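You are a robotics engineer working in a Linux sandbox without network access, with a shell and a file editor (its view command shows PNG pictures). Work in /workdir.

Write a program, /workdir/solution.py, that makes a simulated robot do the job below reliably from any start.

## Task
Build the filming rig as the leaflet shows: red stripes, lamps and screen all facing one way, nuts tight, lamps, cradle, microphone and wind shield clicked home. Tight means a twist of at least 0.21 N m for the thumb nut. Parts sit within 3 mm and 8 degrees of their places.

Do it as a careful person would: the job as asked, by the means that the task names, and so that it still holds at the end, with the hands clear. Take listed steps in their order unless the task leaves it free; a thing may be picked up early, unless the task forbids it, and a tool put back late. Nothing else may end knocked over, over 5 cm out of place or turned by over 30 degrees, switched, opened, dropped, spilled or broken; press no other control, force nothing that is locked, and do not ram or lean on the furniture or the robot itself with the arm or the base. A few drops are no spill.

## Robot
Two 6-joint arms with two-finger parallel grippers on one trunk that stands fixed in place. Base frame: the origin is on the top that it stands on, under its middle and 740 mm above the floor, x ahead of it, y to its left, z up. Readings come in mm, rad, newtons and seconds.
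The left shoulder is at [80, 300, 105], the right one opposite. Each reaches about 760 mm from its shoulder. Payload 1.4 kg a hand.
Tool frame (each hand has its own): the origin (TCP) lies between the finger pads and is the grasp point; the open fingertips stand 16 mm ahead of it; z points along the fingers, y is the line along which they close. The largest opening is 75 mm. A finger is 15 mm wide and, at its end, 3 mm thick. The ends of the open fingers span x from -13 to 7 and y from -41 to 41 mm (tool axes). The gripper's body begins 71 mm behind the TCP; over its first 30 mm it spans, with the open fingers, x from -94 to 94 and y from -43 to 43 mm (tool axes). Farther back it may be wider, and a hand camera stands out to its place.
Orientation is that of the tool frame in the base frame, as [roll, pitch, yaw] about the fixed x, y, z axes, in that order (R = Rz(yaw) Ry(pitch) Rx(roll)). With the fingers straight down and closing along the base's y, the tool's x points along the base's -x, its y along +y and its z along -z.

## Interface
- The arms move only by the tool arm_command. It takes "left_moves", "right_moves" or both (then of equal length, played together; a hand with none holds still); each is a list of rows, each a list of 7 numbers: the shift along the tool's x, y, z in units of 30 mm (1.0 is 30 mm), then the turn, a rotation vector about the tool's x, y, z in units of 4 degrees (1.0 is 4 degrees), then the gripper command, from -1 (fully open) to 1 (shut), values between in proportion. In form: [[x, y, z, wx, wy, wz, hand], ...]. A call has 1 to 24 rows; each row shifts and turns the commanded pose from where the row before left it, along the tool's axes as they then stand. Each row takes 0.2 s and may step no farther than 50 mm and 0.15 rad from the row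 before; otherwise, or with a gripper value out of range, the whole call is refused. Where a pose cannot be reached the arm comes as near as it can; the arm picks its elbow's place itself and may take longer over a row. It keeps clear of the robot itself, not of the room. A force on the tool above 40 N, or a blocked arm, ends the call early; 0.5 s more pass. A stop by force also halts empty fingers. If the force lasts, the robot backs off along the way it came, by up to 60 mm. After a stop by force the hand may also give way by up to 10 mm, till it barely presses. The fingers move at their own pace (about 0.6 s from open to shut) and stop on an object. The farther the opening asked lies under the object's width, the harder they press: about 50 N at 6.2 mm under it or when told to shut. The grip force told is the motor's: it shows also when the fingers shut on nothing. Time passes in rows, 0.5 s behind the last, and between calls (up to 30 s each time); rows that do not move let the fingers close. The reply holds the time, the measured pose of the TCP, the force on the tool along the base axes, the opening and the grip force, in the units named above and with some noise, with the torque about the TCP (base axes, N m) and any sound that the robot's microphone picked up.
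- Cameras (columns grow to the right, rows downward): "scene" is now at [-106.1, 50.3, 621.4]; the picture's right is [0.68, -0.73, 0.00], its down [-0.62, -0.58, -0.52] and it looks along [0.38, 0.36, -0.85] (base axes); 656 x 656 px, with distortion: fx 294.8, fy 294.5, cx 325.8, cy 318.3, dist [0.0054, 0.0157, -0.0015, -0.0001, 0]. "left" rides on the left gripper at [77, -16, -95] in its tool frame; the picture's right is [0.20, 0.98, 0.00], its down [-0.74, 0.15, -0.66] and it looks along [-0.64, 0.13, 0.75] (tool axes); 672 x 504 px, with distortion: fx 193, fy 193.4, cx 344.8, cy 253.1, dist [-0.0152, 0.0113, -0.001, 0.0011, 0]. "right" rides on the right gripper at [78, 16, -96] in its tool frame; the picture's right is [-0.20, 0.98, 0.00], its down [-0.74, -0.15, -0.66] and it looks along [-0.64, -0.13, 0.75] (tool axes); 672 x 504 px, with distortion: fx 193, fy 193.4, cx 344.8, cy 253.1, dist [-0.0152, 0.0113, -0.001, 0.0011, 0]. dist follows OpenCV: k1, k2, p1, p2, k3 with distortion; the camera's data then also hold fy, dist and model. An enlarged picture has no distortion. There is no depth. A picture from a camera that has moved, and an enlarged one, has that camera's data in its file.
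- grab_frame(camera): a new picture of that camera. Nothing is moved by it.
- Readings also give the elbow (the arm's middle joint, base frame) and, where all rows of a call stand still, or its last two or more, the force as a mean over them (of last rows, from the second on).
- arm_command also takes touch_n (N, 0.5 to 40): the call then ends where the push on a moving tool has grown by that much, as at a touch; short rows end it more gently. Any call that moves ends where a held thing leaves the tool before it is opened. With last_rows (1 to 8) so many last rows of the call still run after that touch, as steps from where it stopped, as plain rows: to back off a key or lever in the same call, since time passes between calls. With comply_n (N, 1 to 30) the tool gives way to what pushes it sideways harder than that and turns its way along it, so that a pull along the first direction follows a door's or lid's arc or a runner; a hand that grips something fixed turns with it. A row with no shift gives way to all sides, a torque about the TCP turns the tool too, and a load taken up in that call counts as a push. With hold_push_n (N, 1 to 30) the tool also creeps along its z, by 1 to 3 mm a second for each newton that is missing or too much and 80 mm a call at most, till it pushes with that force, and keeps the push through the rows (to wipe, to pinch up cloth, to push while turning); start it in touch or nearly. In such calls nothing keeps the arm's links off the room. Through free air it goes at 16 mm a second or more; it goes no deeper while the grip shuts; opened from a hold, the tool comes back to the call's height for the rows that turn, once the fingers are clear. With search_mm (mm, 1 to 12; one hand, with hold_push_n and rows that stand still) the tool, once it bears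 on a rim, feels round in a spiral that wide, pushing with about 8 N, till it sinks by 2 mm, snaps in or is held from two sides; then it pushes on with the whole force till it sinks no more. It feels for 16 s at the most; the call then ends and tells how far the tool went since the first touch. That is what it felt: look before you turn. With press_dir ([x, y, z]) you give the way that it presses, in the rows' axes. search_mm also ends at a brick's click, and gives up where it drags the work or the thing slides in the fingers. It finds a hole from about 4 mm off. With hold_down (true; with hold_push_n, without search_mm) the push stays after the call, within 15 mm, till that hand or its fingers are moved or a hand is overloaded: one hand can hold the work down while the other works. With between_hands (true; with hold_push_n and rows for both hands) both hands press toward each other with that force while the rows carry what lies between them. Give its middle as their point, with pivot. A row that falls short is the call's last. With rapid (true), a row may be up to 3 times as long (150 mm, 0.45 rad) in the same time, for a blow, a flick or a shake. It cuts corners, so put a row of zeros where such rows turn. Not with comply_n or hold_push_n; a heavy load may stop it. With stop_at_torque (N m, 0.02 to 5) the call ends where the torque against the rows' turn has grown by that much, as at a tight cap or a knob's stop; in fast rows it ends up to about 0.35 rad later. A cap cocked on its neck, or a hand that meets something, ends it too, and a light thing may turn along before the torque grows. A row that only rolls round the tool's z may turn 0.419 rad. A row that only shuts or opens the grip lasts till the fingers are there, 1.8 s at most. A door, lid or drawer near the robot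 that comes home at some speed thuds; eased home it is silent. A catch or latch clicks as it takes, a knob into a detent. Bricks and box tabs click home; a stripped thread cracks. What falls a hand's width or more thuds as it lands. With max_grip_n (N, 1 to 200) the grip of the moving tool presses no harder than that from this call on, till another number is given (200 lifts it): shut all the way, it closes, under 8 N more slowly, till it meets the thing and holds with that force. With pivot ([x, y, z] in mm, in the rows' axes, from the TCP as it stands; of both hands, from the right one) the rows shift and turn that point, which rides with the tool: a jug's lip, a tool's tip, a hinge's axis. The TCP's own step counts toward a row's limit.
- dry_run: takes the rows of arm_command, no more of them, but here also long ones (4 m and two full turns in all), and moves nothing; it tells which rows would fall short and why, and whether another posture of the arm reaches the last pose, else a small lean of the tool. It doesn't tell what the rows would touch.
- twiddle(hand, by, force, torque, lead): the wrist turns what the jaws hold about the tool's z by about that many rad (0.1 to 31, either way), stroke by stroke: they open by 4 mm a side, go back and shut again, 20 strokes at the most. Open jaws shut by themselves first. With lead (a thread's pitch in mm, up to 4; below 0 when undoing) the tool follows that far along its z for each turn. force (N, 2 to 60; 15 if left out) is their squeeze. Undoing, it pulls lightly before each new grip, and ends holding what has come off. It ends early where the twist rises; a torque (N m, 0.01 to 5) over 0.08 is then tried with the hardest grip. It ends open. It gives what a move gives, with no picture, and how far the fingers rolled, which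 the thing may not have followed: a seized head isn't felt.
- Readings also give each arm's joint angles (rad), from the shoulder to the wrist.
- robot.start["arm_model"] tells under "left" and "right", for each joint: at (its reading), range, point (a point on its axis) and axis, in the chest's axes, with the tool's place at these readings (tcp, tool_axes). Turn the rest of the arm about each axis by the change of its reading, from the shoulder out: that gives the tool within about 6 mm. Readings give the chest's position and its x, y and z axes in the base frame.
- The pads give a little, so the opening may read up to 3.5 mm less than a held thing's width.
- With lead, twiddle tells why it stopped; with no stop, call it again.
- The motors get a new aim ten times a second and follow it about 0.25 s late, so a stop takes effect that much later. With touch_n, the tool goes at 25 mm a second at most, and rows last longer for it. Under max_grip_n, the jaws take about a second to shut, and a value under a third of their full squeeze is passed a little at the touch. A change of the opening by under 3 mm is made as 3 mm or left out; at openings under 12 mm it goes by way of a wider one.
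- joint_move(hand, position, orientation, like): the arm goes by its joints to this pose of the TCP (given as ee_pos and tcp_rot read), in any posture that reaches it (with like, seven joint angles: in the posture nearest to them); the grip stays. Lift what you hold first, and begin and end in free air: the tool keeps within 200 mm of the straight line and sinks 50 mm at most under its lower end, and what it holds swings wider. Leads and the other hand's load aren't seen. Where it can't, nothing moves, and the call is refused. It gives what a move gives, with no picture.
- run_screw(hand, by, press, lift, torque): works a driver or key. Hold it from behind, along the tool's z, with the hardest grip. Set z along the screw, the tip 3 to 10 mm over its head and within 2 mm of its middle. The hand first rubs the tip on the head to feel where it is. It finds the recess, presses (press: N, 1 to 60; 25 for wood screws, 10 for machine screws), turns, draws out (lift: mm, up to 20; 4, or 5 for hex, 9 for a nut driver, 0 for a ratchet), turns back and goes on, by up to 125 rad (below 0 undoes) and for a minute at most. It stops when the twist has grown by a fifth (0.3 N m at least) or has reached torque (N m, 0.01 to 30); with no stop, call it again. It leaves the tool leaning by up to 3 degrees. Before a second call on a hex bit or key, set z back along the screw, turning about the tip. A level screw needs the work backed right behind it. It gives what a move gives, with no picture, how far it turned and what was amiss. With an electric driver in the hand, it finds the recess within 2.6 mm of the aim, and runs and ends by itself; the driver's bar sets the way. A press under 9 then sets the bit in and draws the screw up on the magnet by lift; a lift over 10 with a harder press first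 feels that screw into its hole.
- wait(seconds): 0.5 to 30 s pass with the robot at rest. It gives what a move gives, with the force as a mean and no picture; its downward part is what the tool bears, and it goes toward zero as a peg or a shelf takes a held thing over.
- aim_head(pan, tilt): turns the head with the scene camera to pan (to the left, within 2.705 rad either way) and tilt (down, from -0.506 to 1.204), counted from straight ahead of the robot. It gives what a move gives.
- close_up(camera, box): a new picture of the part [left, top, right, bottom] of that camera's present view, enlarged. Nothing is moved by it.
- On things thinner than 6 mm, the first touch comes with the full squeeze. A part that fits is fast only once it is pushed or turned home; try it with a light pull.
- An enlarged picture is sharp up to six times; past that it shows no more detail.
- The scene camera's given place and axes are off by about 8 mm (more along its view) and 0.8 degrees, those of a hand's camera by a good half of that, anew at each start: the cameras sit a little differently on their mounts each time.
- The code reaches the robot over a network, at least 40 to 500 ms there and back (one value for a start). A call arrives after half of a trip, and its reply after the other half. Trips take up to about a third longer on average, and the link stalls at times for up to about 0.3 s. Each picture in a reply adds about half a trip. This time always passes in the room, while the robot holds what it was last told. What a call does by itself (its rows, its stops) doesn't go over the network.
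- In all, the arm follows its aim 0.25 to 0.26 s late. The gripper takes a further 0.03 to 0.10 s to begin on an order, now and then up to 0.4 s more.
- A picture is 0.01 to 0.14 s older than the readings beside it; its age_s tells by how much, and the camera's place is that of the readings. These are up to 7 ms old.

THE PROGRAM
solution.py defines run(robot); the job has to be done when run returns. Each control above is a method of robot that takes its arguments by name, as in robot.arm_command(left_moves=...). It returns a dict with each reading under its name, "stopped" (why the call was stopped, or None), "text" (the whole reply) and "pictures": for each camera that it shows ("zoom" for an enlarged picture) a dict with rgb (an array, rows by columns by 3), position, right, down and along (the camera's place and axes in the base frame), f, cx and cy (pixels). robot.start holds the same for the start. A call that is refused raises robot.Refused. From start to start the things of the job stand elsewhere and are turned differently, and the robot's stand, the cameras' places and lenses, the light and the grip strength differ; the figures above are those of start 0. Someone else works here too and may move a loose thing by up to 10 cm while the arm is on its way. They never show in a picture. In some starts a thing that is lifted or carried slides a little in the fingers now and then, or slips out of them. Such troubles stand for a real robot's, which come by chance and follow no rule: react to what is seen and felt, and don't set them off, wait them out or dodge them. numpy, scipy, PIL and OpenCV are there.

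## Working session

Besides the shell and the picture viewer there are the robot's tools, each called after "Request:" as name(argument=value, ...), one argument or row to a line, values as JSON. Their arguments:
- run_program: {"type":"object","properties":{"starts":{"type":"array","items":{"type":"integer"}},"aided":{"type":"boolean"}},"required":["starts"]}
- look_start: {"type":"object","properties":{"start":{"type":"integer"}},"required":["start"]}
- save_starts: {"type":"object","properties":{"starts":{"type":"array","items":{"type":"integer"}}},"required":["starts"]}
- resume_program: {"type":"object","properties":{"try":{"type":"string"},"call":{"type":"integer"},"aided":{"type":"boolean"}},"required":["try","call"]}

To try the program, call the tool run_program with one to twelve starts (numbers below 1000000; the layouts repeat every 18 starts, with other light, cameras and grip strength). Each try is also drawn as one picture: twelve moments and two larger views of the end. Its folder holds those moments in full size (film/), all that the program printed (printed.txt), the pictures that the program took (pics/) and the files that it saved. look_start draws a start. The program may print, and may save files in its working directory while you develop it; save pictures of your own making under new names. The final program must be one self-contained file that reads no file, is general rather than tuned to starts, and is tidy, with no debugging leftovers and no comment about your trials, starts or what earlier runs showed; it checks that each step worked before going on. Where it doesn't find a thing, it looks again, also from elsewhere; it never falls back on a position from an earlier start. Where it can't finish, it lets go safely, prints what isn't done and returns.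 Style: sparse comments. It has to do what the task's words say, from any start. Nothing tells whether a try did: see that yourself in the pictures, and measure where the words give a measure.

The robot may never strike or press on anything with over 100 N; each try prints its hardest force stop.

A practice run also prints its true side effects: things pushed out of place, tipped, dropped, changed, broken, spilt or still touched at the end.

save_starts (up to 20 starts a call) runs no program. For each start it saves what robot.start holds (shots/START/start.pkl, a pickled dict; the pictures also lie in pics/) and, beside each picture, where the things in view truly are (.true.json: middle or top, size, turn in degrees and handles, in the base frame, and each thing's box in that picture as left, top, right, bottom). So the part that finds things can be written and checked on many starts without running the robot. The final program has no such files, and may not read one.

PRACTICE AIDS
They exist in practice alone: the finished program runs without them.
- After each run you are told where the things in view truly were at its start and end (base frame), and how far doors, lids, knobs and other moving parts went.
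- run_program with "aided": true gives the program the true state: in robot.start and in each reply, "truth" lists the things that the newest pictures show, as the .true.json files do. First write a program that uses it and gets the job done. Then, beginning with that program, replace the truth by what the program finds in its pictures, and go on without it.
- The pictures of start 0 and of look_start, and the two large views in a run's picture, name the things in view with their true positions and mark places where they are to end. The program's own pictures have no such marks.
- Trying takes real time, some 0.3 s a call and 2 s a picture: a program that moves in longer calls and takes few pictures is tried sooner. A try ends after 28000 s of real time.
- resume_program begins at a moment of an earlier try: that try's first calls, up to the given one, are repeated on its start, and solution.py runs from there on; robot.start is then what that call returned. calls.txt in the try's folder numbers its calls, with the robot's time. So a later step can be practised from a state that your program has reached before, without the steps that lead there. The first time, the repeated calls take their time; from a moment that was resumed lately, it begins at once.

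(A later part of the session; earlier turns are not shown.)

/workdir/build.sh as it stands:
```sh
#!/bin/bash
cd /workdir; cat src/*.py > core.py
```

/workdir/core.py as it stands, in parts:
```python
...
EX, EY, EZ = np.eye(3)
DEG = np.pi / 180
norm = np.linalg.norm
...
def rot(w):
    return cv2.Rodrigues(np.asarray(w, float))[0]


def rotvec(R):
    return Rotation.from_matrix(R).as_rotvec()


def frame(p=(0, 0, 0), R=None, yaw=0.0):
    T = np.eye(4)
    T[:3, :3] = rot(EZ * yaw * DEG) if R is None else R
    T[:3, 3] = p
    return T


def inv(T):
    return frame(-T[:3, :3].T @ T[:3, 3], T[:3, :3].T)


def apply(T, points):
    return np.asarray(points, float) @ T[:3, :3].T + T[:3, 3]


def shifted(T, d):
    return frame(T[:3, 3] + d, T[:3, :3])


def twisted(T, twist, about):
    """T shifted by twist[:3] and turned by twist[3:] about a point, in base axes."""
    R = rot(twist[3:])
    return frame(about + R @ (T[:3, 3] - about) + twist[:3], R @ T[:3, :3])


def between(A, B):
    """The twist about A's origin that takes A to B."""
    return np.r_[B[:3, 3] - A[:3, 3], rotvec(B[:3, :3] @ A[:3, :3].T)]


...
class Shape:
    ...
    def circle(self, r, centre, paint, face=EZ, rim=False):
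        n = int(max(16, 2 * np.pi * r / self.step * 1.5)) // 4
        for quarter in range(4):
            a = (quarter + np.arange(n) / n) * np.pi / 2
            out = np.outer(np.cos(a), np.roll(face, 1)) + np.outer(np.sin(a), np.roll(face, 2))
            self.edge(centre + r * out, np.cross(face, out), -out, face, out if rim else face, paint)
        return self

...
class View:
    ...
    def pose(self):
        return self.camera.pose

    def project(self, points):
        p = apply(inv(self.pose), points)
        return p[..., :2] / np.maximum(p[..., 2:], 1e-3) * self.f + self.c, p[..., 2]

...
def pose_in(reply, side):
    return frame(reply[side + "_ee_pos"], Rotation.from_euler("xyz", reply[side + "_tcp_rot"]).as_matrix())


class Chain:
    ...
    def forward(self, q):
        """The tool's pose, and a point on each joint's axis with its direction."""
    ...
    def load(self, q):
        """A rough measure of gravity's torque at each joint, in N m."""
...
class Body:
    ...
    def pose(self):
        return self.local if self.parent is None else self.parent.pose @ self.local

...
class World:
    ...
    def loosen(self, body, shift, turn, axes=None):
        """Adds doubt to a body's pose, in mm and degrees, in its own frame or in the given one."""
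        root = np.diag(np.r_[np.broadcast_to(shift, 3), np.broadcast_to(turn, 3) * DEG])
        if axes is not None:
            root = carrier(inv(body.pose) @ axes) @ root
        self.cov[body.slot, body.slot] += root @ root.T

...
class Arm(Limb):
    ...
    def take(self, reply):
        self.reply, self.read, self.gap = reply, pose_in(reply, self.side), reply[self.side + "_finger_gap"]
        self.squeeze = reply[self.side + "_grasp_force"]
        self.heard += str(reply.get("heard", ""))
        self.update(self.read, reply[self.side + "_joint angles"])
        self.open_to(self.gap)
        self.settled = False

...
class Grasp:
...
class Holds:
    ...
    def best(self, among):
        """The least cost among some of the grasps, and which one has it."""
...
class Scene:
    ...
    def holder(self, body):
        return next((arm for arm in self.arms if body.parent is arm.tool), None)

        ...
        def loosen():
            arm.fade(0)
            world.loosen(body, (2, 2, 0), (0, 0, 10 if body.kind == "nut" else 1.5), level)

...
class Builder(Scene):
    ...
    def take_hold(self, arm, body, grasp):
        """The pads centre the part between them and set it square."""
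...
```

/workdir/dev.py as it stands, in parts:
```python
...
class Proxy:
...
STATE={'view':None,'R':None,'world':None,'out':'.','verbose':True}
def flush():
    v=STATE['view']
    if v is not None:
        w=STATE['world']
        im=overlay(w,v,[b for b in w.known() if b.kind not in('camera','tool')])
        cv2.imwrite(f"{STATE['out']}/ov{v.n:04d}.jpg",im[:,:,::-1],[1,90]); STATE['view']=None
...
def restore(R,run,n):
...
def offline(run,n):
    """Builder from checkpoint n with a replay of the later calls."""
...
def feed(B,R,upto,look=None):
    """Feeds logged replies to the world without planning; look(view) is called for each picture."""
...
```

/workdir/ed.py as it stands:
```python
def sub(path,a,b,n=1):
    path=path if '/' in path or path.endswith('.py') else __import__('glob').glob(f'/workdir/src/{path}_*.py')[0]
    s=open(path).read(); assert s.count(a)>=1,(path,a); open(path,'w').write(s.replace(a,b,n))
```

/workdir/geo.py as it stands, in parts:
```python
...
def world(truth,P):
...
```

```bash
cd /workdir; cat > /tmp/t40.py <<'E'
import sys; sys.path.insert(0,'/workdir')
from dev import *
import glob,io,contextlib
def truth(rp,first,n,name):
    for k,kw,r in rp.rec[n-first-1::-1]:
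        for t in r.get('truth') or ():
            if t['name'].endswith(name) or t['name']==name: return np.array(t['centre'])
for run in sys.argv[1:]:
    d=glob.glob(f'/workdir/runs/{run}*')[0]
    s,log=pickle.load(open(d+'/log.pkl','rb'))
    first=int(open(d+'/first.txt').read()) if os.path.exists(d+'/first.txt') else 0
    ns=[n for n,(k,kw,r) in enumerate(log,first+1) if kw.get('camera')=='scene'][:2]
    cks=[int(f[-8:-4]) for f in sorted(glob.glob(d+'/ck*.pkl')) if int(f[-8:-4])<ns[0]]
    buf=io.StringIO()
    with contextlib.redirect_stdout(buf):
        B,R=offline(run,cks[-1]); STATE['verbose']=2
        if not B.holder(B.phone): res='no holder'
        else:
            res=''
            for n in ns:
                feed(B,R,n-1)
                def err():
                    names=[t for k,kw,r in R._r.rec[:n-first] for t in r.get('truth') or ()]
                    ph=[t for t in names if t['size'][0]>140 and t['size'][0]<150 and 'phone' in t['name']][-1]; cr=[t for t in names if 'cradle' in t['name']][-1]
                    return ((apply(B.phone.pose,(0,0,35.5))-apply(B.cradle.pose,(0,0,37)))-(np.array(ph['centre'])-cr['centre'])).round(1)
                e0=err(); feed(B,R,n); flush()
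                fits=[l.split()[3] for l in buf.getvalue().split('\n') if l.strip().startswith(f'[{n}] fit')]
                res+=f' | {n} {e0} -> {err()} {"/".join(fits)}'
    print(run,res,flush=True)
E
python3 /tmp/t40.py 031_start1001 031_start1002 031_start1004 028_start39 028_start44 028_start52 028_start36 028_start41 028_start37 027_start19 027_start15 027_start17 2>&1 | tail -20
```

```text
031_start1001  | 933 [ 1.4 -3.9  2.2] -> [ 1.4 -3.9  2.2] 0.53/0.44 | 937 [ 1.9 -3.4  2. ] -> [ 1.9 -3.4  2. ] 0.53/0.43
031_start1002  | 1015 [-0.   7.3  2.9] -> [ 2.5  2.5 -3.3] 0.72/0.86 | 1019 [ 1.1  1.9 -1.4] -> [ 0.8  0.7 -0.7] 0.71/0.84
031_start1004  | 1004 [-0.9  0.1  3.1] -> [-0.4 -0.4  0.7] 0.72/0.88 | 1008 [ 0.3 -0.1 -0.2] -> [ 0.2 -0.4 -0.2] 0.71/0.86
028_start39 no holder
028_start44 no holder
028_start52 no holder
028_start36 no holder
028_start41 no holder
028_start37 no holder
027_start19 no holder
027_start15 no holder
027_start17 no holder
```

```bash
cd /workdir; python3 - <<'E'
from ed import sub
sub('68','''        world.loosen(head.camera, 1, 0.1)
''','''        for arm in self.arms:
            joints = arm.chain.forward(arm.q)[1]
            view.cover(np.vstack(np.linspace(joints[:-1], joints[1:], 12)), 42)
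        world.loosen(head.camera, 1, 0.1)
''')
sub('30','''    def rays(self, uv):
        d = (np.asarray(uv, float) - self.c) / self.f
        return np.concatenate([d, np.ones_like(d[..., :1])], -1) @ self.pose[:3, :3].T
''','''    def cover(self, points, radius):
        """Leaves out what lies behind balls round these points."""
        for uv, depth in zip(*self.project(points)):
            if depth > radius:
                cv2.circle(self.valid, uv.astype(int).tolist(), int(radius * self.f[0] / depth), 0, -1)

    def rays(self, uv):
        d = (np.asarray(uv, float) - self.c) / self.f
        return np.concatenate([d, np.ones_like(d[..., :1])], -1) @ self.pose[:3, :3].T
''')
E
./build.sh; grep -n "rays\|on_plane" src/*.py
python3 - <<'E'
s=open('/tmp/t40.py').read()
s=s.replace('''        if not B.holder(B.phone): res='no holder'
        else:
''','''        while R.n<ns[0]-1:
            feed(B,R,R.n+1)
            for a in B.arms:
                if a.squeeze>20 and 5<a.gap<11 and B.phone.parent is not a.tool and not(B.holder(B.phone) and B.holder(B.phone).squeeze>20 and getattr(a,'had',0)) and norm(a.pose[:3,3]-B.phone.middle)<100:
                    a.had=1; B.take_hold(a,B.phone,Grasp(inv(B.phone.pose)@a.pose,8.4))
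        if not B.holder(B.phone): res='no holder'
        else:
''').replace("feed(B,R,n); flush()","feed(B,R,n); flush(); os.system(f'cp /tmp/ov/ov{n:04d}.jpg /tmp/hd_{run}_{n}.jpg')")
open('/tmp/t40.py','w').write(s)
E
rm -f /tmp/hd_*; (python3 /tmp/t40.py 031_start1001 028_start39 028_start44 028_start52 028_start36 2>&1 | tail -20) & (python3 /tmp/t40.py 031_start1002 028_start41 028_start37 027_start19 027_start15 027_start17 2>&1 | tail -20); wait
```

```text
src/30_vision.py:76:    def rays(self, uv):
src/30_vision.py:80:    def on_plane(self, uv, z):
src/30_vision.py:81:        d = self.rays(uv)
src/68_scene.py:25:        self.trays = lamp_tray, phone_tray = world.add("lamp tray"), world.add("phone tray")
031_start1001  | 933 [ 1.4 -3.9  2.2] -> [0.6 0.2 0.2] 0.79/0.70 | 937 [ 1.6 -3.   2.1] -> [0.4 0.  0.3] 0.79/0.60
028_start39  | 1009 [ 0.9 -3.4  3.5] -> [ 0.5  1.1 -1.4] 0.72/0.62 | 1013 [0.9 0.5 3.4] -> [-0.2 -0.2  0. ] 0.74/0.71
028_start44  | 929 [ 1.1 -2.2  3.2] -> [ 0.6 -0.8  0.3] 0.75/0.76 | 933 [ 0.6 -1.2  0.9] -> [ 0.6 -0.6  0.3] 0.79/0.76
028_start52  | 939 [ 1.5 -0.8  4.1] -> [ 1.1  1.3 -1.1] 0.76/0.75 | 943 [1.3 0.9 3.7] -> [ 0.9  0.8 -1. ] 0.78/0.74
028_start36  | 990 [ 0.9 -1.1  4.4] -> [ 0.7  0.9 -1.2] 0.78/0.75 | 994 [0.7 0.3 3.9] -> [-0.3 -0.6  0.8] 0.69/0.65
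031_start1002  | 1015 [-0.   7.3  2.9] -> [ 2.5  2.5 -3.3] 0.81/0.86 | 1019 [ 1.1  1.8 -1.4] -> [ 0.8  0.8 -0.7] 0.80/0.83
028_start41  | 952 [ 1.1 -3.1  2. ] -> [ 0.1 -0.1  0.6] 0.78/0.80 | 956 [ 0.4 -2.6  2.7] -> [-0.8 -0.2  0.5] 0.78/0.76
028_start37  | 1063 [ 1.  -3.4  3.3] -> [ 0.1 -0.3  0.3] 0.74/0.72 | 1067 [ 0.6 -2.   2.7] -> [ 0.2  0.7 -1. ] 0.77/0.72
027_start19  | 1114 [-0.1 -1.   3.4] -> [0.1 0.2 0.6] 0.76/0.71 | 1118 [ 0.7 -0.5  2.2] -> [ 1.2  1.  -1.2] 0.78/0.75
027_start15  | 997 [-0.6 -3.8  4.2] -> [ 0.7 -0.2  0.2] 0.78/0.83 | 1001 [ 0.6 -0.6 -0.2] -> [ 0.5 -0.8 -0. ] 0.78/0.85
027_start17  | 1083 [-3.4  1.1  0.9] -> [-0.3 -0.  -0.1] 0.79/0.82 | 1087 [-0.1 -0.2 -0.3] -> [-0.1 -0.6 -0.1] 0.79/0.86
```

```bash
cd /workdir; cat /tmp/t32.py; cat /tmp/t33.py; cat plan_t.py; grep -n "blocked" runs/031_start1007/dev.txt | cut -c1-260 | head; grep -n "rays\|on_plane" *.py | grep -v "^core\|^solution" | head -5
```

```text
import sys; sys.path.insert(0,'/workdir'); sys.path.insert(0,'/tmp')
from t30 import *
import re
def show(B,a,path):
    pts,room=a.surroundings()
    for p,q in pairwise(path):
        qs=np.linspace(p,q,int(a.length(p,q)/25)+2); print(' leg',(p/DEG).round(),'->',(q/DEG).round(),len(qs))
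        for x in qs[:12]:
            T=a.tool_at(x); P=apply(T,pts); print('    ',T[:3,3].round(),'lean',round(np.arccos(-T[2,2])/DEG),'gap',round(room.gap(P,40),1),'self',a.chain.self_gap(x).round(),'room',a.chain.room(x).round())
for run in sys.argv[1:]:
    n=int(re.findall(r'== \[(\d+)\] t=\d+ 8 cradle',open(f'runs/{run}/dev.txt').read())[0])
    hush(); B,R=offline(run,n); talk(); seat=list(B.steps())[9]; a,g=B.plan_pick(seat); b=seat.body
    pose=b.pose@g.pose; pose=shifted(pose,(b.corners[:,2].max()-pose[2,3]+30)*EZ); goal=a.leaned(pose,pose[:3,3])
    print(run,'errors',a.errors[0]/DEG,'gap now',a.gap,'aim',g.width+16); show(B,a,a.route(a.q,a.joints_for(goal)[0],14))
import sys; sys.path.insert(0,'/workdir')
from dev import *
st,log=pickle.load(open(f'runs/{sys.argv[1]}/log.pkl','rb')); side=sys.argv[2]; a,b=map(int,sys.argv[3].split('-')); cmd=None
for n in range(a,b+1):
    k,kw,r=log[n-1]
    if k=='joint_move' and kw['hand']==side: cmd=frame(kw['position'],Rotation.from_euler('xyz',kw['orientation']).as_matrix())
    rows=kw.get(side+'_moves',[]); path=[]
    for row in rows:
        if cmd is not None: cmd=cmd@frame(np.array(row[:3])*30,rot(np.array(row[3:6])*4*DEG)); path.append(cmd[:3,3].round())
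    if side+'_ee_pos' in r and cmd is not None:
        T=pose_in(r,side); d=between(cmd,T); print(n,k[:5],len(rows),'cmd',cmd[:3,3].round(),'miss',d[:3].round(1),(d[3:]/DEG).round(1),'q',(np.array(r[side+'_joint angles'])[[0,1,3,4,5,6]]/DEG).round(1),(r['stopped'] or '')[:40],*(path if r['stopped'] else []))
import sys;sys.path.insert(0,'/workdir')
from dev import *
import json
def setup(n,off=None):
    d=pickle.load(open(f'/workdir/shots/{n}/start.pkl','rb'))
    class F:
        start=d
    B=Builder(F);T={}
    for t in json.load(open(f'/workdir/shots/{n}/pics/000_scene.true.json'))['things']: T.setdefault(t['name'],[]).append(frame([*t['centre'][:2],0],yaw=t['yaw']-90))
    B.base.local=T['rig base'][0];B.bar.local=T['cross bar'][0];B.remote.local=T['shutter remote'][0]
    for b,t in zip(B.nuts,T['thumb nut']*2): b.local=t
    B.trays[1].local=T['phone cradle'][0]@frame([5,0,0]);a,b=T['battery pack'];B.trays[0].local=frame((a[:3,3]+b[:3,3])/2,a[:3,:3])@frame([-10,0,0])
    B.shield.local=frame((B.remote.local[:3,3]+B.base.local[:3,3]+[80,-130,0])/2)
    if off is not None: B.left.errors[0]=np.array(off)*DEG
    B.right_calibrated=True
    return B
hd=lambda T:round(np.arctan2(-T[0,1],T[1,1])/DEG)
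def line(w,b,g,pose,tag,t):
    T=pose@g.pose; q=w.joints_for(T)
    print(f'  {tag} {w.side[0]} {b.kind:10s}',g.pose[:3,3].round(),'w',g.width,'drop',g.drop,'at',T[:3,3].round(),'head',hd(T),'lean',round(np.arccos(-T[2,2])/DEG),'room',w.chain.room(q).round(),'self',w.chain.self_gap(q).round(),f'{time.time()-t:.1f}s')
def hold(B,w,b,g): w.grasp=g; b.parent,b.local=w.tool,inv(g.pose)
def plan(B,s,verb):
    b=s.body; t=time.time(); w,g=B.plan_pick(s); verb=verb or w is B.right or not g.final
    if verb: line(w,b,g,b.pose,'pick',t)
    hold(B,w,b,g)
    def ho(giver,body,grasp,pose):
        line(giver,b,giver.grasp,pose,' give',t); line(B.other(giver),b,grasp,pose,' take',t); hold(B,B.other(giver),b,grasp)
    def pd(arm,body): raise Trouble('put down')
    B.hand_over=ho; B.put_down=pd
    w=B.ready_hand(s)
    if verb: line(w,b,w.grasp,s.pose,'  set',t)
VERB='-v' in sys.argv; KINDS=[a for a in sys.argv if a in PARTS]
if __name__=='__main__':
  for a in [x for x in sys.argv[1:] if ':' in x]:
    n,off=map(int,a.split(':'));B=setup(n,(0,0,0,off,0,0) if off<10 else np.random.default_rng(off+100*n).normal(size=6)*(2,1.5,1.5,2.5,2,2));print('start',a,B.base.local[:3,3])
    for s in B.steps():
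        try: plan(B,s,VERB or s.body.kind in KINDS)
        except Trouble as e: print('  FAIL',s.body.kind,e)
        s.body.parent,s.body.local=s.parent,s.local
915:   [991] STOP stopped in row 3 (right hand): the arm was blocked; the commanded pose is now the measured one
917:Trouble with the phone: stopped in row 3 (right hand): the arm was blocked; the commanded pose is now the measured one.
926:   [1002] STOP stopped in row 3 (right hand): the arm was blocked; the commanded pose is now the measured one
928:Trouble with the phone: stopped in row 3 (right hand): the arm was blocked; the commanded pose is now the measured one.
933:   [1009] STOP stopped in row 3 (right hand): the arm was blocked; the commanded pose is now the measured one
944:   [1019] STOP stopped in row 1 (right hand): the arm was blocked; the commanded pose is now the measured one
946:Trouble with the phone: stopped in row 1 (right hand): the arm was blocked; the commanded pose is now the measured one.
951:   [1026] STOP stopped in row 3 (right hand): the arm was blocked; the commanded pose is now the measured one
954:   [1029] STOP stopped in row 3 (right hand): the arm was blocked; the commanded pose is now the measured one
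956:Trouble with the phone: stopped in row 3 (right hand): the arm was blocked; the commanded pose is now the measured one.
find_t.py:25:    mid=v.on_plane(v.size/2,15) if half==3 else apply(top[0],body.shape.middle)
plan_t.py:12:    B.trays[1].local=T['phone cradle'][0]@frame([5,0,0]);a,b=T['battery pack'];B.trays[0].local=frame((a[:3,3]+b[:3,3])/2,a[:3,:3])@frame([-10,0,0])
t14.py:21:    print([ (t.pose[:3,3],yaw_of(t.pose)) for t in B.trays])
t18.py:18:    ims.append(rect(B.view,B.trays[k].pose@frame((0,0,19.9)),(-90,90),(-100,100),s=4))
t7.py:10:        uv=(np.array(p)+.5)/3-.5+[170,210];d=unit(v.rays(uv));o=M[:3,3]-side*g/2*EY
```

```bash
cd /workdir; sed -n 905,1000p runs/031_start1007/dev.txt | grep -v "fit " | cut -c1-230; python3 /tmp/t33.py 031_start1007 right 984-1035 | cut -c1-250
```

```text
  [978] t1516 ready_hand/hand_over/grip at [397. 100. 164.] F [-2.  1. -2.] gap 20.2 0.7
  [979] t1518 draw_back/move/follow at [379. 105. 195.] F [ 0.  0. -0.] gap 20.2 0.1
  [983] t1527 make_way/travel2/travel at [241. 600. 181.] F [-0. -1. -1.] gap 20.2 0.0
== [985] t=1528 travel
  [987] t1535 approach/travel2/travel at [193. 237. 273.] F [ 0. -2. -3.] gap 8.3 50.2 OFF [-0.2 -5.6 80.8] [-2.2  0.1 -0.2]
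== [989] t=1536 travel
   [991] STOP stopped in row 3 (right hand): the arm was blocked; the commanded pose is now the measured one
  [992] t1541 approach/travel2/travel at [193. 232. 208.] F [ 1.  0. -0.] gap 8.3 49.9 OFF [  0.1 -14.3  11.4] [-6.4  1.2 -1. ] stops so far: 1
Trouble with the phone: stopped in row 3 (right hand): the arm was blocked; the commanded pose is now the measured one.
== [992] t=1541 phone trouble
  [993] t1543 rise/move/follow at [193. 226. 237.] F [-0. -2. -3.] gap 8.3 49.8 OFF [ -0.9 -23.1  38.7] [-8.8  1.7 -1.3] stops so far: 1
  [995] t1546 rise/move/follow at [192. 225. 255.] F [ 1. -0. -2.] gap 8.3 50.2 OFF [ -1.6 -25.6  55.5] [-9.9  2.1 -1.4] stops so far: 1
== [996] t=1547 travel
  [998] t1550 approach/travel2/travel at [195. 243. 275.] F [2. 6. 1.] gap 8.3 50.2 OFF [ 1.5  1.3 82.9] [-1.5  0.4 -0. ] stops so far: 1
== [1000] t=1551 travel
   [1002] STOP stopped in row 3 (right hand): the arm was blocked; the commanded pose is now the measured one
  [1003] t1556 approach/travel2/travel at [193. 229. 212.] F [-0.  0. -2.] gap 8.3 50.2 OFF [ -0.4 -16.8  16.7] [-5.6  1.3 -1. ] stops so far: 2
Trouble with the phone: stopped in row 3 (right hand): the arm was blocked; the commanded pose is now the measured one.
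== [1003] t=1556 phone trouble
  [1004] t1558 rise/move/follow at [193. 223. 236.] F [-0.  1. -1.] gap 8.3 50.1 OFF [ -1.  -26.   38.4] [-8.4  2.1 -1.2] stops so far: 2
  [1006] t1560 rise/move/follow at [194. 221. 252.] F [ 0. -0. -2.] gap 8.3 50.0 OFF [  0.  -28.2  53.4] [-9.3  2.1 -1.5] stops so far: 2
== [1007] t=1561 travel
   [1009] STOP stopped in row 3 (right hand): the arm was blocked; the commanded pose is now the measured one
  [1010] t1566 approach/travel2/travel at [192. 232. 244.] F [-0. -2. -2.] gap 8.3 49.6 OFF [ -2.9 -16.   46.9] [-7.7  2.3 -0.5] stops so far: 3
== [1010] t=1566 travel
  [1012] t1568 approach/travel2/travel at [194. 235. 218.] F [1. 3. 0.] gap 8.3 49.9 OFF [ 0.5 -9.  23.5] [-4.1  1.1 -0.7] stops so far: 3
  [1015] t1571 line_up/move/follow at [193. 239. 225.] F [ 1.  5. -0.] gap 8.3 49.3 OFF [-0.5 -2.  33.6] [-1.4  0.3 -0.1] stops so far: 3
   [1019] STOP stopped in row 1 (right hand): the arm was blocked; the commanded pose is now the measured one
  [1020] t1576 line_up/move/follow at [193. 232. 207.] F [1. 2. 0.] gap 8.3 50.3 OFF [ -0.5 -11.4  12.6] [-4.3  1.  -0.7] stops so far: 4
Trouble with the phone: stopped in row 1 (right hand): the arm was blocked; the commanded pose is now the measured one.
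== [1020] t=1576 phone trouble
  [1021] t1579 rise/move/follow at [194. 226. 230.] F [-1.  0. -4.] gap 8.3 49.7 OFF [  0.5 -21.3  32.4] [-7.2  1.7 -1.1] stops so far: 4
  [1023] t1581 rise/move/follow at [193. 225. 253.] F [-0.  0. -1.] gap 8.3 49.7 OFF [ -0.8 -23.   55.2] [-7.9  2.  -1.1] stops so far: 4
== [1024] t=1582 travel
   [1026] STOP stopped in row 3 (right hand): the arm was blocked; the commanded pose is now the measured one
  [1027] t1586 approach/travel2/travel at [192. 231. 245.] F [ 1.  2. -0.] gap 8.3 50.3 OFF [ -3.5 -17.3  46.9] [-7.9  2.4 -0.4] stops so far: 5
== [1027] t=1586 travel
   [1029] STOP stopped in row 3 (right hand): the arm was blocked; the commanded pose is now the measured one
  [1030] t1591 approach/travel2/travel at [193. 233. 207.] F [-2. -2. -0.] gap 8.3 49.5 OFF [ -0.9 -12.1  11.4] [-5.7  1.6 -0.5] stops so far: 6
Trouble with the phone: stopped in row 3 (right hand): the arm was blocked; the commanded pose is now the measured one.
== [1030] t=1591 phone trouble
  [1031] t1593 rise/move/follow at [194. 226. 236.] F [-1. -2. -5.] gap 8.3 50.0 OFF [ -0.8 -22.5  37.1] [-8.7  2.3 -0.9] stops so far: 6
  [1033] t1595 rise/move/follow at [193. 226. 251.] F [ 1. -1. -2.] gap 8.3 49.7 OFF [ -2.2 -23.3  52.1] [-9.5  2.6 -0.8] stops so far: 6
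== [1034] t=1596 travel
  [1036] t1599 approach/travel2/travel at [196. 240. 276.] F [-1. -3. -5.] gap 8.3 49.8 OFF [ 3.2 -0.7 84.5] [-1.4  0.1 -0.6] stops so far: 6
== [1038] t=1600 travel
   [1040] STOP stopped in row 3 (right hand): the arm was blocked; the commanded pose is now the measured one
  [1041] t1605 approach/travel2/travel at [194. 231. 211.] F [-1. -2. -3.] gap 8.3 49.7 OFF [  0.9 -14.4  14.8] [-5.7  1.1 -0.9] stops so far: 7
Trouble with the phone: stopped in row 3 (right hand): the arm was blocked; the commanded pose is now the measured one.
== [1041] t=1605 phone trouble
  [1042] t1607 rise/move/follow at [193. 225. 233.] F [-2. -5. -6.] gap 8.3 50.0 OFF [ -1.3 -23.7  34.9] [-8.8  1.9 -1.1] stops so far: 7
  [1044] t1609 rise/move/follow at [193. 223. 256.] F [-0. -3. -3.] gap 8.3 49.9 OFF [ -1.2 -26.8  57.5] [-9.4  2.2 -1.2] stops so far: 7
== [1045] t=1610 travel
  [1047] t1614 approach/travel2/travel at [196. 243. 274.] F [1. 4. 2.] gap 8.3 50.4 OFF [ 2.9  1.9 82.1] [-1.7  0.2 -0.2] stops so far: 7
== [1049] t=1615 travel
   [1051] STOP stopped in row 3 (right hand): the arm was blocked; the commanded pose is now the measured one
  [1052] t1620 approach/travel2/travel at [192. 229. 210.] F [1. 2. 1.] gap 8.3 49.9 OFF [ -0.9 -17.   13.3] [-6.3  1.5 -1. ] stops so far: 8
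Trouble with the phone: stopped in row 3 (right hand): the arm was blocked; the commanded pose is now the measured one.
== [1052] t=1620 phone trouble
  [1053] t1622 rise/move/follow at [192. 223. 239.] F [ 0. -2. -4.] gap 8.3 50.1 OFF [ -1.7 -26.   40.3] [-9.2  2.2 -1.2] stops so far: 8
  [1055] t1624 rise/move/follow at [194. 222. 255.] F [-2. -6. -6.] gap 8.3 50.1 OFF [ -0.1 -28.3  54.9] [-10.1   2.4  -1.4] stops so far: 8
== [1056] t=1625 travel
  [1058] t1632 put_down/travel2/travel at [330. -83. 106.] F [ 2.  0. -1.] gap 8.3 50.5 stops so far: 8
  [1059] t1633 put_down/travel2/travel at [330. -83.  89.] F [ 0.  0. -1.] gap 8.3 50.0 stops so far: 8
  [1062] t1636 settle/move/follow at [330. -84.  65.] F [-2. -1. -0.] gap 8.3 49.9 stops so far: 8
  [1064] t1638 put_down/move/follow at [329. -84.  57.] F [ 2. -1. -1.] gap 8.3 50.3 stops so far: 8
  [1065] t1640 put_down/let_go/grip at [329. -83.  57.] F [ 0.  1. -0.] gap 18.2 0.1 stops so far: 8
  [1066] t1642 rise/move/follow at [328. -83.  94.] F [ 0.  0. -1.] gap 18.2 0.0 stops so far: 8
  [1068] t1648 make_way/travel2/travel at [ 410. -298.  149.] F [-2. -0. -2.] gap 18.2 0.1 stops so far: 8
  [1072] t1659 look_from_above/travel2/travel at [298.  14. 205.] F [ 1. -0. -1.] gap 20.2 0.1 stops so far: 8
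  [1076] t1674 look_from_above/travel2/travel at [324.  24. 204.] F [-2.  2. -1.] gap 20.2 0.1 stops so far: 8
986 joint 0 cmd [344.  35. 179.] miss [ -0.9  -3.2 -11.2] [-1.6  1.5 -0.2] q [ 52.3  -7.5 141.9 -37.   91.1 -23.4] 
987 arm_c 17 cmd [181. 252. 332.] miss [  1.7  -2.9 -18.6] [-3.1  0.8 -0.5] q [72.9 20.6 64.9 23.3 73.6 -4. ] 
988 wait 0 cmd [181. 252. 332.] miss [  1.7  -3.  -18.4] [-3.   0.8 -0.4] q [72.9 20.6 64.9 23.3 73.5 -4. ] 
990 joint 0 cmd [181. 252. 332.] miss [  1.6  -2.9 -18.3] [-3.   0.8 -0.4] q [72.9 20.6 64.9 23.3 73.5 -4. ] 
991 arm_c 3 cmd [179. 255. 297.] miss [  2.3  -5.2 -39.7] [-7.1  1.7 -1.1] q [73.2 19.4 77.7 14.2 74.2 -3.7] stopped in row 3 (right hand): the arm w [181. 253. 320.] [180. 255. 305.] [179. 255. 297.]
992 joint 0 cmd [182. 250. 257.] miss [ 0.  -2.4 -9.1] [-1.6  0.4 -0.3] q [73.2 19.7 77.9 15.4 74.5 -3.7] 
993 arm_c 7 cmd [182. 246. 293.] miss [ -0.1  -4.1 -16.7] [-2.5  0.6 -0.3] q [73.1 21.8 66.5 27.2 74.7 -3.8] 
994 wait 0 cmd [182. 246. 293.] miss [ -0.1  -4.1 -16.6] [-2.5  0.6 -0.3] q [73.1 21.8 66.5 27.2 74.7 -3.8] 
995 arm_c 2 cmd [182. 245. 308.] miss [ -0.3  -3.8 -14.4] [-2.8  0.7 -0.3] q [73.  24.  58.4 34.2 74.7 -3.7] 
996 wait 0 cmd [182. 245. 308.] miss [ -0.3  -3.7 -14.5] [-2.8  0.7 -0.3] q [73.  24.  58.3 34.2 74.7 -3.7] 
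997 joint 0 cmd [182. 245. 308.] miss [ -0.3  -3.7 -14.5] [-2.8  0.7 -0.3] q [73.  24.  58.3 34.2 74.7 -3.7] 
998 arm_c 3 cmd [182. 254. 341.] miss [  1.9   0.2 -24.6] [-4.   1.1 -0.3] q [72.8 22.  63.  23.1 73.2 -3.7] 
999 wait 0 cmd [182. 254. 341.] miss [  1.6   0.2 -24.8] [-4.1  1.  -0.5] q [72.8 22.  63.1 23.2 73.3 -3.8] 
1001 joint 0 cmd [182. 254. 341.] miss [  1.4  -0.  -25.1] [-4.1  1.  -0.3] q [72.9 21.9 63.2 23.1 73.3 -3.8] 
1002 arm_c 3 cmd [182. 253. 305.] miss [  0.2  -5.  -38.7] [-6.7  1.7 -0.8] q [72.9 18.4 78.3 13.  73.9 -3.5] stopped in row 3 (right hand): the arm w [183. 256. 329.] [183. 254. 313.] [182. 253. 305.]
1003 joint 0 cmd [182. 248. 266.] miss [  0.6  -4.  -12.8] [-2.5  0.7 -0.5] q [72.9 18.7 78.7 14.9 74.4 -3.5] 
1004 arm_c 5 cmd [183. 243. 293.] miss [  0.   -4.4 -17. ] [-2.8  0.8 -0.1] q [72.7 20.6 68.5 26.1 74.5 -3.5] 
1005 wait 0 cmd [183. 243. 293.] miss [ -0.4  -4.2 -17.2] [-2.8  0.7 -0.3] q [72.8 20.6 68.5 26.1 74.5 -3.6] 
1006 arm_c 2 cmd [183. 241. 308.] miss [  0.9  -4.  -16.5] [-2.8  0.7 -0.4] q [72.7 22.4 61.7 32.  74.6 -3.6] 
1007 wait 0 cmd [183. 241. 308.] miss [ -0.1  -3.8 -16.4] [-2.8  0.7 -0.4] q [72.8 22.4 61.7 32.  74.7 -3.6] 
1008 joint 0 cmd [183. 241. 308.] miss [  0.   -3.8 -16.4] [-2.8  0.7 -0.4] q [72.8 22.4 61.7 32.  74.7 -3.6] 
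1009 arm_c 3 cmd [183. 254. 342.] miss [  1.1  -3.7 -41.5] [-7.4  2.1 -0.8] q [72.8 22.6 62.8 26.2 73.8 -3.6] stopped in row 3 (right hand): the arm w [184. 245. 315.] [183. 251. 333.] [183. 254. 342.]
1010 joint 0 cmd [184. 251. 301.] miss [ -1.9  -3.5 -16.7] [-2.9  1.   0.1] q [72.9 23.  63.8 27.9 73.7 -3.5] 
1011 joint 0 cmd [184. 251. 301.] miss [ -1.2  -3.8 -16.3] [-2.8  0.9 -0. ] q [72.8 22.9 63.8 27.9 73.7 -3.5] 
1012 arm_c 3 cmd [182. 252. 282.] miss [  1.1  -2.5 -23.7] [-4.1  1.2 -0.6] q [72.9 19.3 77.9 13.6 73.9 -3.5] 
1013 wait 0 cmd [182. 252. 282.] miss [  1.1  -2.5 -24.1] [-4.1  1.2 -0.5] q [72.9 19.3 77.9 13.6 73.9 -3.6] 
1015 arm_c 2 cmd [182. 253. 291.] miss [  0.5  -1.5 -23.3] [-4.3  1.2 -0.4] q [72.9 18.4 79.4 10.2 73.4 -3.8] 
1016 wait 0 cmd [182. 253. 291.] miss [  0.6  -1.4 -23.9] [-4.2  1.2 -0.4] q [72.9 18.5 79.4 10.2 73.3 -3.7] 
1019 arm_c 1 cmd [181. 252. 294.] miss [  0.7  -4.7 -40.4] [-7.2  1.9 -0.9] q [72.9 17.4 83.6  7.5 73.8 -3.5] stopped in row 1 (right hand): the arm w [181. 252. 294.]
1020 joint 0 cmd [182. 248. 253.] miss [-0.3 -1.8 -3.9] [-0.9  0.4 -0.2] q [72.9 17.4 83.7  8.3 73.9 -3.3] 
1021 arm_c 7 cmd [182. 245. 289.] miss [  1.6  -4.5 -18.8] [-3.   0.8 -0.4] q [72.6 18.7 74.6 19.2 74.  -3.4] 
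1022 wait 0 cmd [182. 245. 289.] miss [  0.6  -3.9 -18.7] [-3.   0.8 -0.3] q [72.7 18.8 74.5 19.2 74.  -3.4] 
1023 arm_c 2 cmd [183. 243. 309.] miss [  0.4  -4.1 -15.2] [-2.8  0.8 -0.3] q [72.7 20.4 66.4 26.4 74.1 -3.4] 
1024 wait 0 cmd [183. 243. 309.] miss [  0.2  -4.  -15.3] [-2.8  0.8 -0.3] q [72.7 20.4 66.4 26.4 74.1 -3.4] 
1025 joint 0 cmd [183. 243. 309.] miss [ -0.3  -3.7 -15.6] [-2.9  0.8 -0.2] q [72.8 20.4 66.4 26.4 74.2 -3.3] 
1026 arm_c 3 cmd [182. 253. 343.] miss [  0.7  -4.8 -42.5] [-7.4  2.2 -0.4] q [72.7 20.8 66.7 22.7 73.2 -3.5] stopped in row 3 (right hand): the arm w [183. 246. 317.] [183. 251. 333.] [182. 253. 343.]
1027 joint 0 cmd [183. 249. 300.] miss [ -1.4  -3.5 -15.1] [-3.   1.  -0.2] q [72.7 21.3 67.  25.  73.3 -3.4] 
1028 joint 0 cmd [183. 249. 300.] miss [ -1.4  -3.5 -15.3] [-3.   1.  -0.2] q [72.7 21.4 67.  25.  73.2 -3.4] 
1029 arm_c 3 cmd [182. 251. 283.] miss [  0.7  -3.7 -34.9] [-5.9  1.7 -0.4] q [72.8 18.7 80.8 11.7 73.7 -3.4] stopped in row 3 (right hand): the arm w [182. 248. 285.] [182. 250. 284.] [182. 251. 283.]
1030 joint 0 cmd [183. 247. 248.] miss [-0.4  0.2  0.1] [ 0.1  0.1 -0. ] q [72.9 18.7 80.8 11.6 73.7 -3.4] 
1031 arm_c 8 cmd [183. 246. 293.] miss [  0.8  -4.8 -17.8] [-3.   0.8 -0.3] q [72.6 20.6 69.4 24.2 73.9 -3.5] 
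1032 wait 0 cmd [183. 246. 293.] miss [  0.   -4.3 -18.1] [-3.   0.8 -0.3] q [72.7 20.7 69.4 24.2 73.9 -3.5] 
1033 arm_c 2 cmd [183. 245. 308.] miss [ -0.1  -3.1 -17. ] [-2.9  0.9 -0.2] q [72.6 22.5 62.5 30.1 73.7 -3.4] 
1034 wait 0 cmd [183. 245. 308.] miss [  0.6  -3.2 -16.6] [-2.9  0.9 -0.2] q [72.6 22.5 62.5 30.1 73.7 -3.4] 
1035 joint 0 cmd [183. 245. 308.] miss [  0.1  -3.1 -16.6] [-2.9  0.9 -0.2] q [72.6 22.5 62.4 30.1 73.7 -3.4] 
```

```bash
cd /workdir; grep -h "phone" /tmp/plan_after.txt | cut -c1-150; for r in 031_start1002 031_start1004 031_start1007 028_start38 028_start48 027_start15 027_start17; do python3 - $r <<'E'
import sys; sys.path.insert(0,'/workdir')
from dev import *
st,log=pickle.load(open(f'runs/{sys.argv[1]}/log.pkl','rb')); side='right'; cmd=None; best=[]
for n,(k,kw,r) in enumerate(log,1):
    if k=='joint_move' and kw['hand']==side: cmd=frame(kw['position'],Rotation.from_euler('xyz',kw['orientation']).as_matrix())
    for row in kw.get(side+'_moves',[]):
        if cmd is not None: cmd=cmd@frame(np.array(row[:3])*30,rot(np.array(row[3:6])*4*DEG))
    if side+'_moves' in kw and cmd is not None and not r['stopped']:
        T=pose_in(r,side); best.append((round(float(norm(between(cmd,T)[:3])),1),n,round(np.arccos(-T[2,2])/DEG),r['right_finger_gap']))
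print(sys.argv[1],sorted(best)[-5:])
E
done
```

```text
  pick l microphone [ 0.  0. 44.] w 21.8 drop 0 at [281. 665.  52.] head -22 lean 0 room [16.] self [196.] 0.0s
    set l microphone [ 0.  0. 44.] w 21.8 drop 0 at [270. 350.  58.] head 15 lean 0 room [27.] self [58.] 0.0s
  pick l phone      [ 0. 20. 56.] w 8.4 drop 0 at [156. 730.  60.] head 98 lean 30 room [35.] self [239.] 0.2s
    set l phone      [ 0. 20. 56.] w 8.4 drop 0 at [200. 420. 190.] head 90 lean 30 room [7.] self [93.] 0.2s
  pick l microphone [ 0.  0. 44.] w 21.8 drop 0 at [236. 662.  52.] head 65 lean 0 room [14.] self [139.] 0.0s
    set l microphone [ 0.  0. 44.] w 21.8 drop 0 at [270. 350.  58.] head 15 lean 0 room [27.] self [58.] 0.1s
  pick l phone      [ 0. 20. 56.] w 8.4 drop 0 at [167. 785.  60.] head 65 lean 30 room [26.] self [238.] 0.2s
    set l phone      [ 0. 20. 56.] w 8.4 drop 0 at [200. 420. 190.] head 90 lean 30 room [7.] self [93.] 0.2s
  pick l microphone [ 0.  0. 44.] w 21.8 drop 0 at [272. 540.  52.] head 23 lean 0 room [25.] self [132.] 0.0s
    set l microphone [ 0.  0. 44.] w 21.8 drop 0 at [270. 250.  58.] head -15 lean 0 room [27.] self [57.] 0.0s
  pick l phone      [ 0. 56. 54.] w 8.4 drop 0 at [142. 641.  58.] head 98 lean 0 room [21.] self [154.] 1.7s
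   give l phone      [-0. 56. 54.] w 8.4 drop 0 at [409. 109. 167.] head 56 lean 30 room [37.] self [225.] 2.3s
   take r phone      [  0. -58.  56.] w 8.4 drop 0 at [351.  11. 153.] head 56 lean 67 room [22.] self [225.] 2.3s
    set r phone      [ -0. -58.  56.] w 8.4 drop 0 at [200. 242. 190.] head 90 lean 55 room [22.] self [271.] 2.3s
  pick l microphone [ 0.  0. 44.] w 21.8 drop 0 at [233. 645.  52.] head 76 lean 0 room [19.] self [158.] 0.0s
    set l microphone [ 0.  0. 44.] w 21.8 drop 0 at [270. 350.  58.] head 15 lean 0 room [27.] self [64.] 0.0s
  pick l phone      [ 0. 20. 56.] w 8.4 drop 0 at [141. 753.  60.] head 76 lean 20 room [24.] self [211.] 0.2s
    set l phone      [-0. 20. 56.] w 8.4 drop 0 at [200. 420. 190.] head 90 lean 20 room [7.] self [102.] 0.2s
  pick l microphone [ 0.  0. 44.] w 21.8 drop 0 at [240. 619.  52.] head 92 lean 0 room [21.] self [172.] 0.0s
    set l microphone [ 0.  0. 44.] w 21.8 drop 0 at [270. 300.  58.] head 0 lean 0 room [27.] self [53.] 0.0s
  pick l phone      [ 0. 45. 42.] w 8.4 drop 0 at [121. 722.  46.] head 92 lean 25 room [35.] self [219.] 0.2s
    set l phone      [-0. 45. 42.] w 8.4 drop 0 at [200. 395. 176.] head 90 lean 25 room [5.] self [81.] 0.2s
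  pick l microphone [ 0.  0. 44.] w 21.8 drop 0 at [240. 621.  52.] head 94 lean 0 room [26.] self [191.] 0.0s
    set l microphone [ 0.  0. 44.] w 21.8 drop 0 at [270. 350.  58.] head 15 lean 0 room [27.] self [69.] 0.0s
  pick l phone      [ 0.  0. 56.] w 8.4 drop 0 at [121. 675.  60.] head 94 lean 20 room [37.] self [203.] 0.2s
    set l phone      [-0.  0. 56.] w 8.4 drop 0 at [200. 400. 190.] head 90 lean 20 room [8.] self [101.] 0.2s
  pick l microphone [ 0.  0. 44.] w 21.8 drop 0 at [278. 511.  52.] head 23 lean 0 room [26.] self [121.] 0.0s
    set l microphone [ 0.  0. 44.] w 21.8 drop 0 at [270. 250.  58.] head -15 lean 0 room [27.] self [57.] 0.0s
  pick l phone      [ 0. 56. 54.] w 8.4 drop 0 at [148. 612.  58.] head 98 lean 0 room [24.] self [148.] 1.6s
   give l phone      [-0. 56. 54.] w 8.4 drop 0 at [409. 109. 167.] head 56 lean 30 room [37.] self [225.] 2.2s
   take r phone      [  0. -58.  56.] w 8.4 drop 0 at [351.  11. 153.] head 56 lean 63 room [25.] self [223.] 2.2s
    set r phone      [ -0. -58.  56.] w 8.4 drop 0 at [200. 242. 190.] head 90 lean 50 room [17.] self [243.] 2.2s
  pick l microphone [ 0.  0. 44.] w 21.8 drop 0 at [260. 540.  52.] head 73 lean 0 room [22.] self [129.] 0.0s
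    set l microphone [ 0.  0. 44.] w 21.8 drop 0 at [270. 250.  58.] head -15 lean 0 room [25.] self [43.] 0.0s
  pick l phone      [ 0. 56. 54.] w 8.4 drop 0 at [185. 687.  58.] head 73 lean 15 room [31.] self [169.] 1.3s
   give l phone      [ 0. 56. 54.] w 8.4 drop 0 at [415. 105. 153.] head 56 lean 30 room [37.] self [216.] 1.9s
   take r phone      [  0. -58.  56.] w 8.4 drop 0 at [345.  15. 167.] head 56 lean 63 room [26.] self [222.] 1.9s
    set r phone      [  0. -58.  56.] w 8.4 drop 0 at [200. 242. 190.] head 90 lean 65 room [30.] self [308.] 1.9s
031_start1002 [(21.3, 1016, 54, 8.3), (21.4, 1026, 55, 8.3), (21.5, 1020, 55, 8.3), (21.6, 1027, 55, 8.3), (21.8, 1029, 55, 8.3)]
031_start1004 [(21.7, 1017, 58, 8.3), (22.3, 1009, 58, 8.3), (22.5, 1016, 58, 8.3), (23.3, 1015, 57, 8.3), (25.1, 1005, 56, 8.3)]
031_start1007 [(23.3, 1015, 73, 8.3), (23.9, 1012, 70, 8.3), (24.6, 998, 73, 8.3), (25.0, 1036, 74, 8.3), (25.9, 1047, 74, 8.3)]
028_start38 [(22.5, 1061, 57, 8.2), (22.6, 1057, 57, 8.2), (22.7, 1055, 57, 8.2), (22.7, 1060, 57, 8.2), (22.8, 1047, 55, 8.2)]
028_start48 [(21.3, 1027, 56, 8.2), (21.4, 1021, 56, 8.2), (21.7, 1023, 56, 8.2), (22.4, 1011, 57, 8.2), (22.5, 1008, 56, 8.2)]
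027_start15 [(20.1, 1007, 53, 8.2), (20.6, 998, 52, 8.2), (20.6, 1006, 53, 8.2), (23.0, 1002, 53, 8.2), (26.3, 1029, 52, 8.2)]
027_start17 [(22.0, 1084, 68, 8.2), (22.2, 1113, 72, 8.2), (23.4, 1088, 73, 8.2), (23.9, 1090, 73, 8.2), (30.6, 1117, 72, 8.2)]
```

```bash
cd /workdir; cat > solution.py <<'E'
import sys; sys.path.insert(0,'/workdir')
from dev import *
def run(robot):
    R=Proxy(robot); B=restore(R,'031_start1007',989); a=B.right
    a.take(R.wait(seconds=0.5))
    base=a.aim
    up=shifted(base,25*EZ)
    def jm(T):
        t=a.reply['time_s']
        try: a.take(R.joint_move(hand='right',position=T[:3,3].tolist(),orientation=Rotation.from_matrix(T[:3,:3]).as_euler('xyz').tolist(),like=list(a.reply['right_joint angles'])))
        except R.Refused as e: print('refused',e); return
        print('  jm miss',between(T,a.read)[:3].round(1),'dt',round(a.reply['time_s']-t,1),a.reply['stopped'])
    def rows(A,T,n,tail=0,**o):
        tw=between(A,T); rs=[]; P=A
        for k in range(n):
            s=inv(P)@twisted(A,tw*(k+1)/n,A[:3,3]); P=P@s
            rs.append([float(v) for v in (*s[:3,3]/30,*rotvec(s[:3,:3])/(4*DEG),1)])
        rs+=[[0,0,0,0,0,0,1]]*tail
        t=a.reply['time_s']
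        try: a.take(R.arm_command(right_moves=rs,**o))
        except R.Refused as e: print('refused',e); return
        print(o,'n',n,'tail',tail,'miss',between(T,a.read)[:3].round(1),'dt',round(a.reply['time_s']-t,1),a.reply['stopped'])
    hi=twisted(up,np.r_[0,0,0,EX*8*DEG],up[:3,3]); lo=twisted(up,np.r_[0,0,0,-EX*4*DEG],up[:3,3])
    for o,n,tail in (({},3,0),({},1,0),({},10,0),({},3,4),({'rapid':True},3,0),({'touch_n':40},3,0),({'comply_n':30},3,0),({'stop_at_torque':5},3,0),({'touch_n':40,'last_rows':3},4,0)):
        jm(lo); rows(lo,hi,n,tail,**o)
    jm(lo); jm(hi); jm(shifted(hi,-20*EZ)); jm(shifted(hi,-23*EZ))
    jm(lo); jm(hi); rows(hi,hi,2)
    jm(lo); jm(hi); rows(hi,shifted(hi,-10*EZ),4)
E
```

```text
(no output)
```

Request:
resume_program(
  try="031_start1007",
  call=989,
  aided=true,
)

```text
start 1007: the program ran to its end; ended at 1576 s after 29 calls; force stops 0; side effects: rig phone is still touched; picture: runs/032_start1007/film.png
truly, at the start (base frame, mm): rig base middle [240.0, 300.0, 61.0], turned 90.0 degrees; cross bar middle [390.0, 327.0, 7.0], turned 77.0 degrees; spacer tube middle [237.0, 628.0, 44.0], turned 80.0 degrees; battery pack middle [228.0, -65.0, 31.0], turned 104.0 degrees; warm filter middle [276.0, -53.0, 35.0], turned 104.0 degrees; spacer tube middle [247.0, 689.0, 44.0], turned 80.0 degrees; battery pack middle [205.0, 28.0, 31.0], turned 104.0 degrees; warm filter middle [253.0, 40.0, 35.0], turned 104.0 degrees; smartphone middle [124.0, 647.0, 40.0], turned 80.0 degrees; shutter remote middle [367.0, -29.0, 9.0], turned 90.0 degrees; thumb nut middle [232.0, 485.0, 8.0], turned 111.0 degrees; video lamp middle [166.0, -80.0, 44.0], turned 104.0 degrees; thumb nut middle [333.0, 573.0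, 8.0], turned 64.0 degrees; video lamp middle [143.0, 13.0, 44.0], turned 104.0 degrees; phone cradle middle [178.0, 638.0, 45.0], turned 80.0 degrees; stick microphone middle [227.0, 567.0, 49.0], turned 80.0 degrees
truly, at the end (base frame, mm): rig base middle [240.0, 300.0, 61.0], turned 90.0 degrees; cross bar middle [200.0, 300.0, 99.0], turned 90.0 degrees; spacer tube middle [201.0, 225.0, 52.0], turned 30.0 degrees; battery pack middle [183.0, 435.0, 155.0], turned 90.0 degrees; warm filter middle [212.0, 435.0, 151.0], turned 90.0 degrees; spacer tube middle [200.0, 376.0, 52.0], turned 75.0 degrees; battery pack middle [184.0, 165.0, 155.0], turned 90.0 degrees; warm filter middle [213.0, 165.0, 151.0], turned 90.0 degrees; smartphone middle [197.0, 300.0, 239.0], turned 90.0 degrees; thumb nut middle [200.0, 375.0, 113.0], turned 70.0 degrees; video lamp middle [197.0, 165.0, 130.0], turned 90.0 degrees; thumb nut middle [200.0, 225.0, 113.0], turned -20.0 degrees; video lamp middle [196.0, 435.0, 130.0], turned 90.0 degrees; phone cradle middle [200.0, 300.0, 131.0], turned 90.0 degrees; stick microphone middle [270.0, 250.0, 55.0], turned -15.0 degrees; wind shield middle [270.0, 250.0, 91.0], turned 115.0 degrees
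ght hand): the arm was blocked; the commanded pose is now the measured one
{} n 10 tail 0 miss [ -0.1  -1.8 -43.9] dt 3.1 stopped in row 10 (right hand): the arm was blocked; the commanded pose is now the measured one
  jm miss [  0.5  -2.4 -13.9] dt 1.2 None
   [997] STOP stopped in row 7 (right hand): the arm was blocked; the commanded pose is now the measured one
{} n 3 tail 4 miss [ -0.3  -1.1 -42.3] dt 2.6 stopped in row 7 (right hand): the arm was blocked; the commanded pose is now the measured one
  jm miss [  0.5  -3.2 -14.8] dt 1.2 None
   [999] STOP stopped in row 3 (right hand): the arm was blocked; the commanded pose is now the measured one
{'rapid': True} n 3 tail 0 miss [  0.7  -0.8 -41.4] dt 1.8 stopped in row 3 (right hand): the arm was blocked; the commanded pose is now the measured one
  jm miss [ -0.   -2.8 -16.2] dt 1.2 None
{'touch_n': 40} n 3 tail 0 miss [  0.8   0.8 -24.5] dt 1.2 None
  jm miss [  0.1  -1.9 -17. ] dt 1.2 None
   [1003] STOP stopped in row 3 (right hand): the arm was blocked; the commanded pose is now the measured one
{'comply_n': 30} n 3 tail 0 miss [ -0.   -1.4 -42.3] dt 1.8 stopped in row 3 (right hand): the arm was blocked; the commanded pose is now the measured one
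  jm miss [  0.2  -1.7 -17.4] dt 1.2 None
{'stop_at_torque': 5} n 3 tail 0 miss [  1.5   1.2 -24.9] dt 1.3 None
  jm miss [  2.1  -2.8 -15.1] dt 1.2 None
   [1007] STOP stopped in row 4 (right hand): the arm was blocked; the commanded pose is now the measured one
{'touch_n': 40, 'last_rows': 3} n 4 tail 0 miss [  0.4  -1.  -43.3] dt 1.9 stopped in row 4 (right hand): the arm was blocked; the commanded pose is now the measured one
  jm miss [  0.4  -3.  -14.6] dt 1.3 None
  jm miss [  1.1   1.6 -25.5] dt 1.2 None
  jm miss [  0.4   0.5 -26.5] dt 0.9 None
  jm miss [  1.8   0.9 -27.1] dt 0.8 None
  jm miss [  0.9  -1.9 -17.6] dt 1.3 None
  jm miss [  0.5   0.7 -23.5] dt 1.2 None
   [1014] STOP stopped in row 2 (right hand): the arm was blocked; the commanded pose is now the measured one
{} n 2 tail 0 miss [ -0.5  -1.5 -41.8] dt 1.6 stopped in row 2 (right hand): the arm was blocked; the commanded pose is now the measured one
  jm miss [  0.4  -2.8 -14.5] dt 1.2 None
  jm miss [  1.1   1.7 -23.8] dt 1.2 None
   [1017] STOP stopped in row 4 (right hand): the arm was blocked; the commanded pose is now the measured one
{} n 4 tail 0 miss [ -0.4  -1.9 -44. ] dt 1.9 stopped in row 4 (right hand): the arm was blocked; the commanded pose is now the measured one
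```

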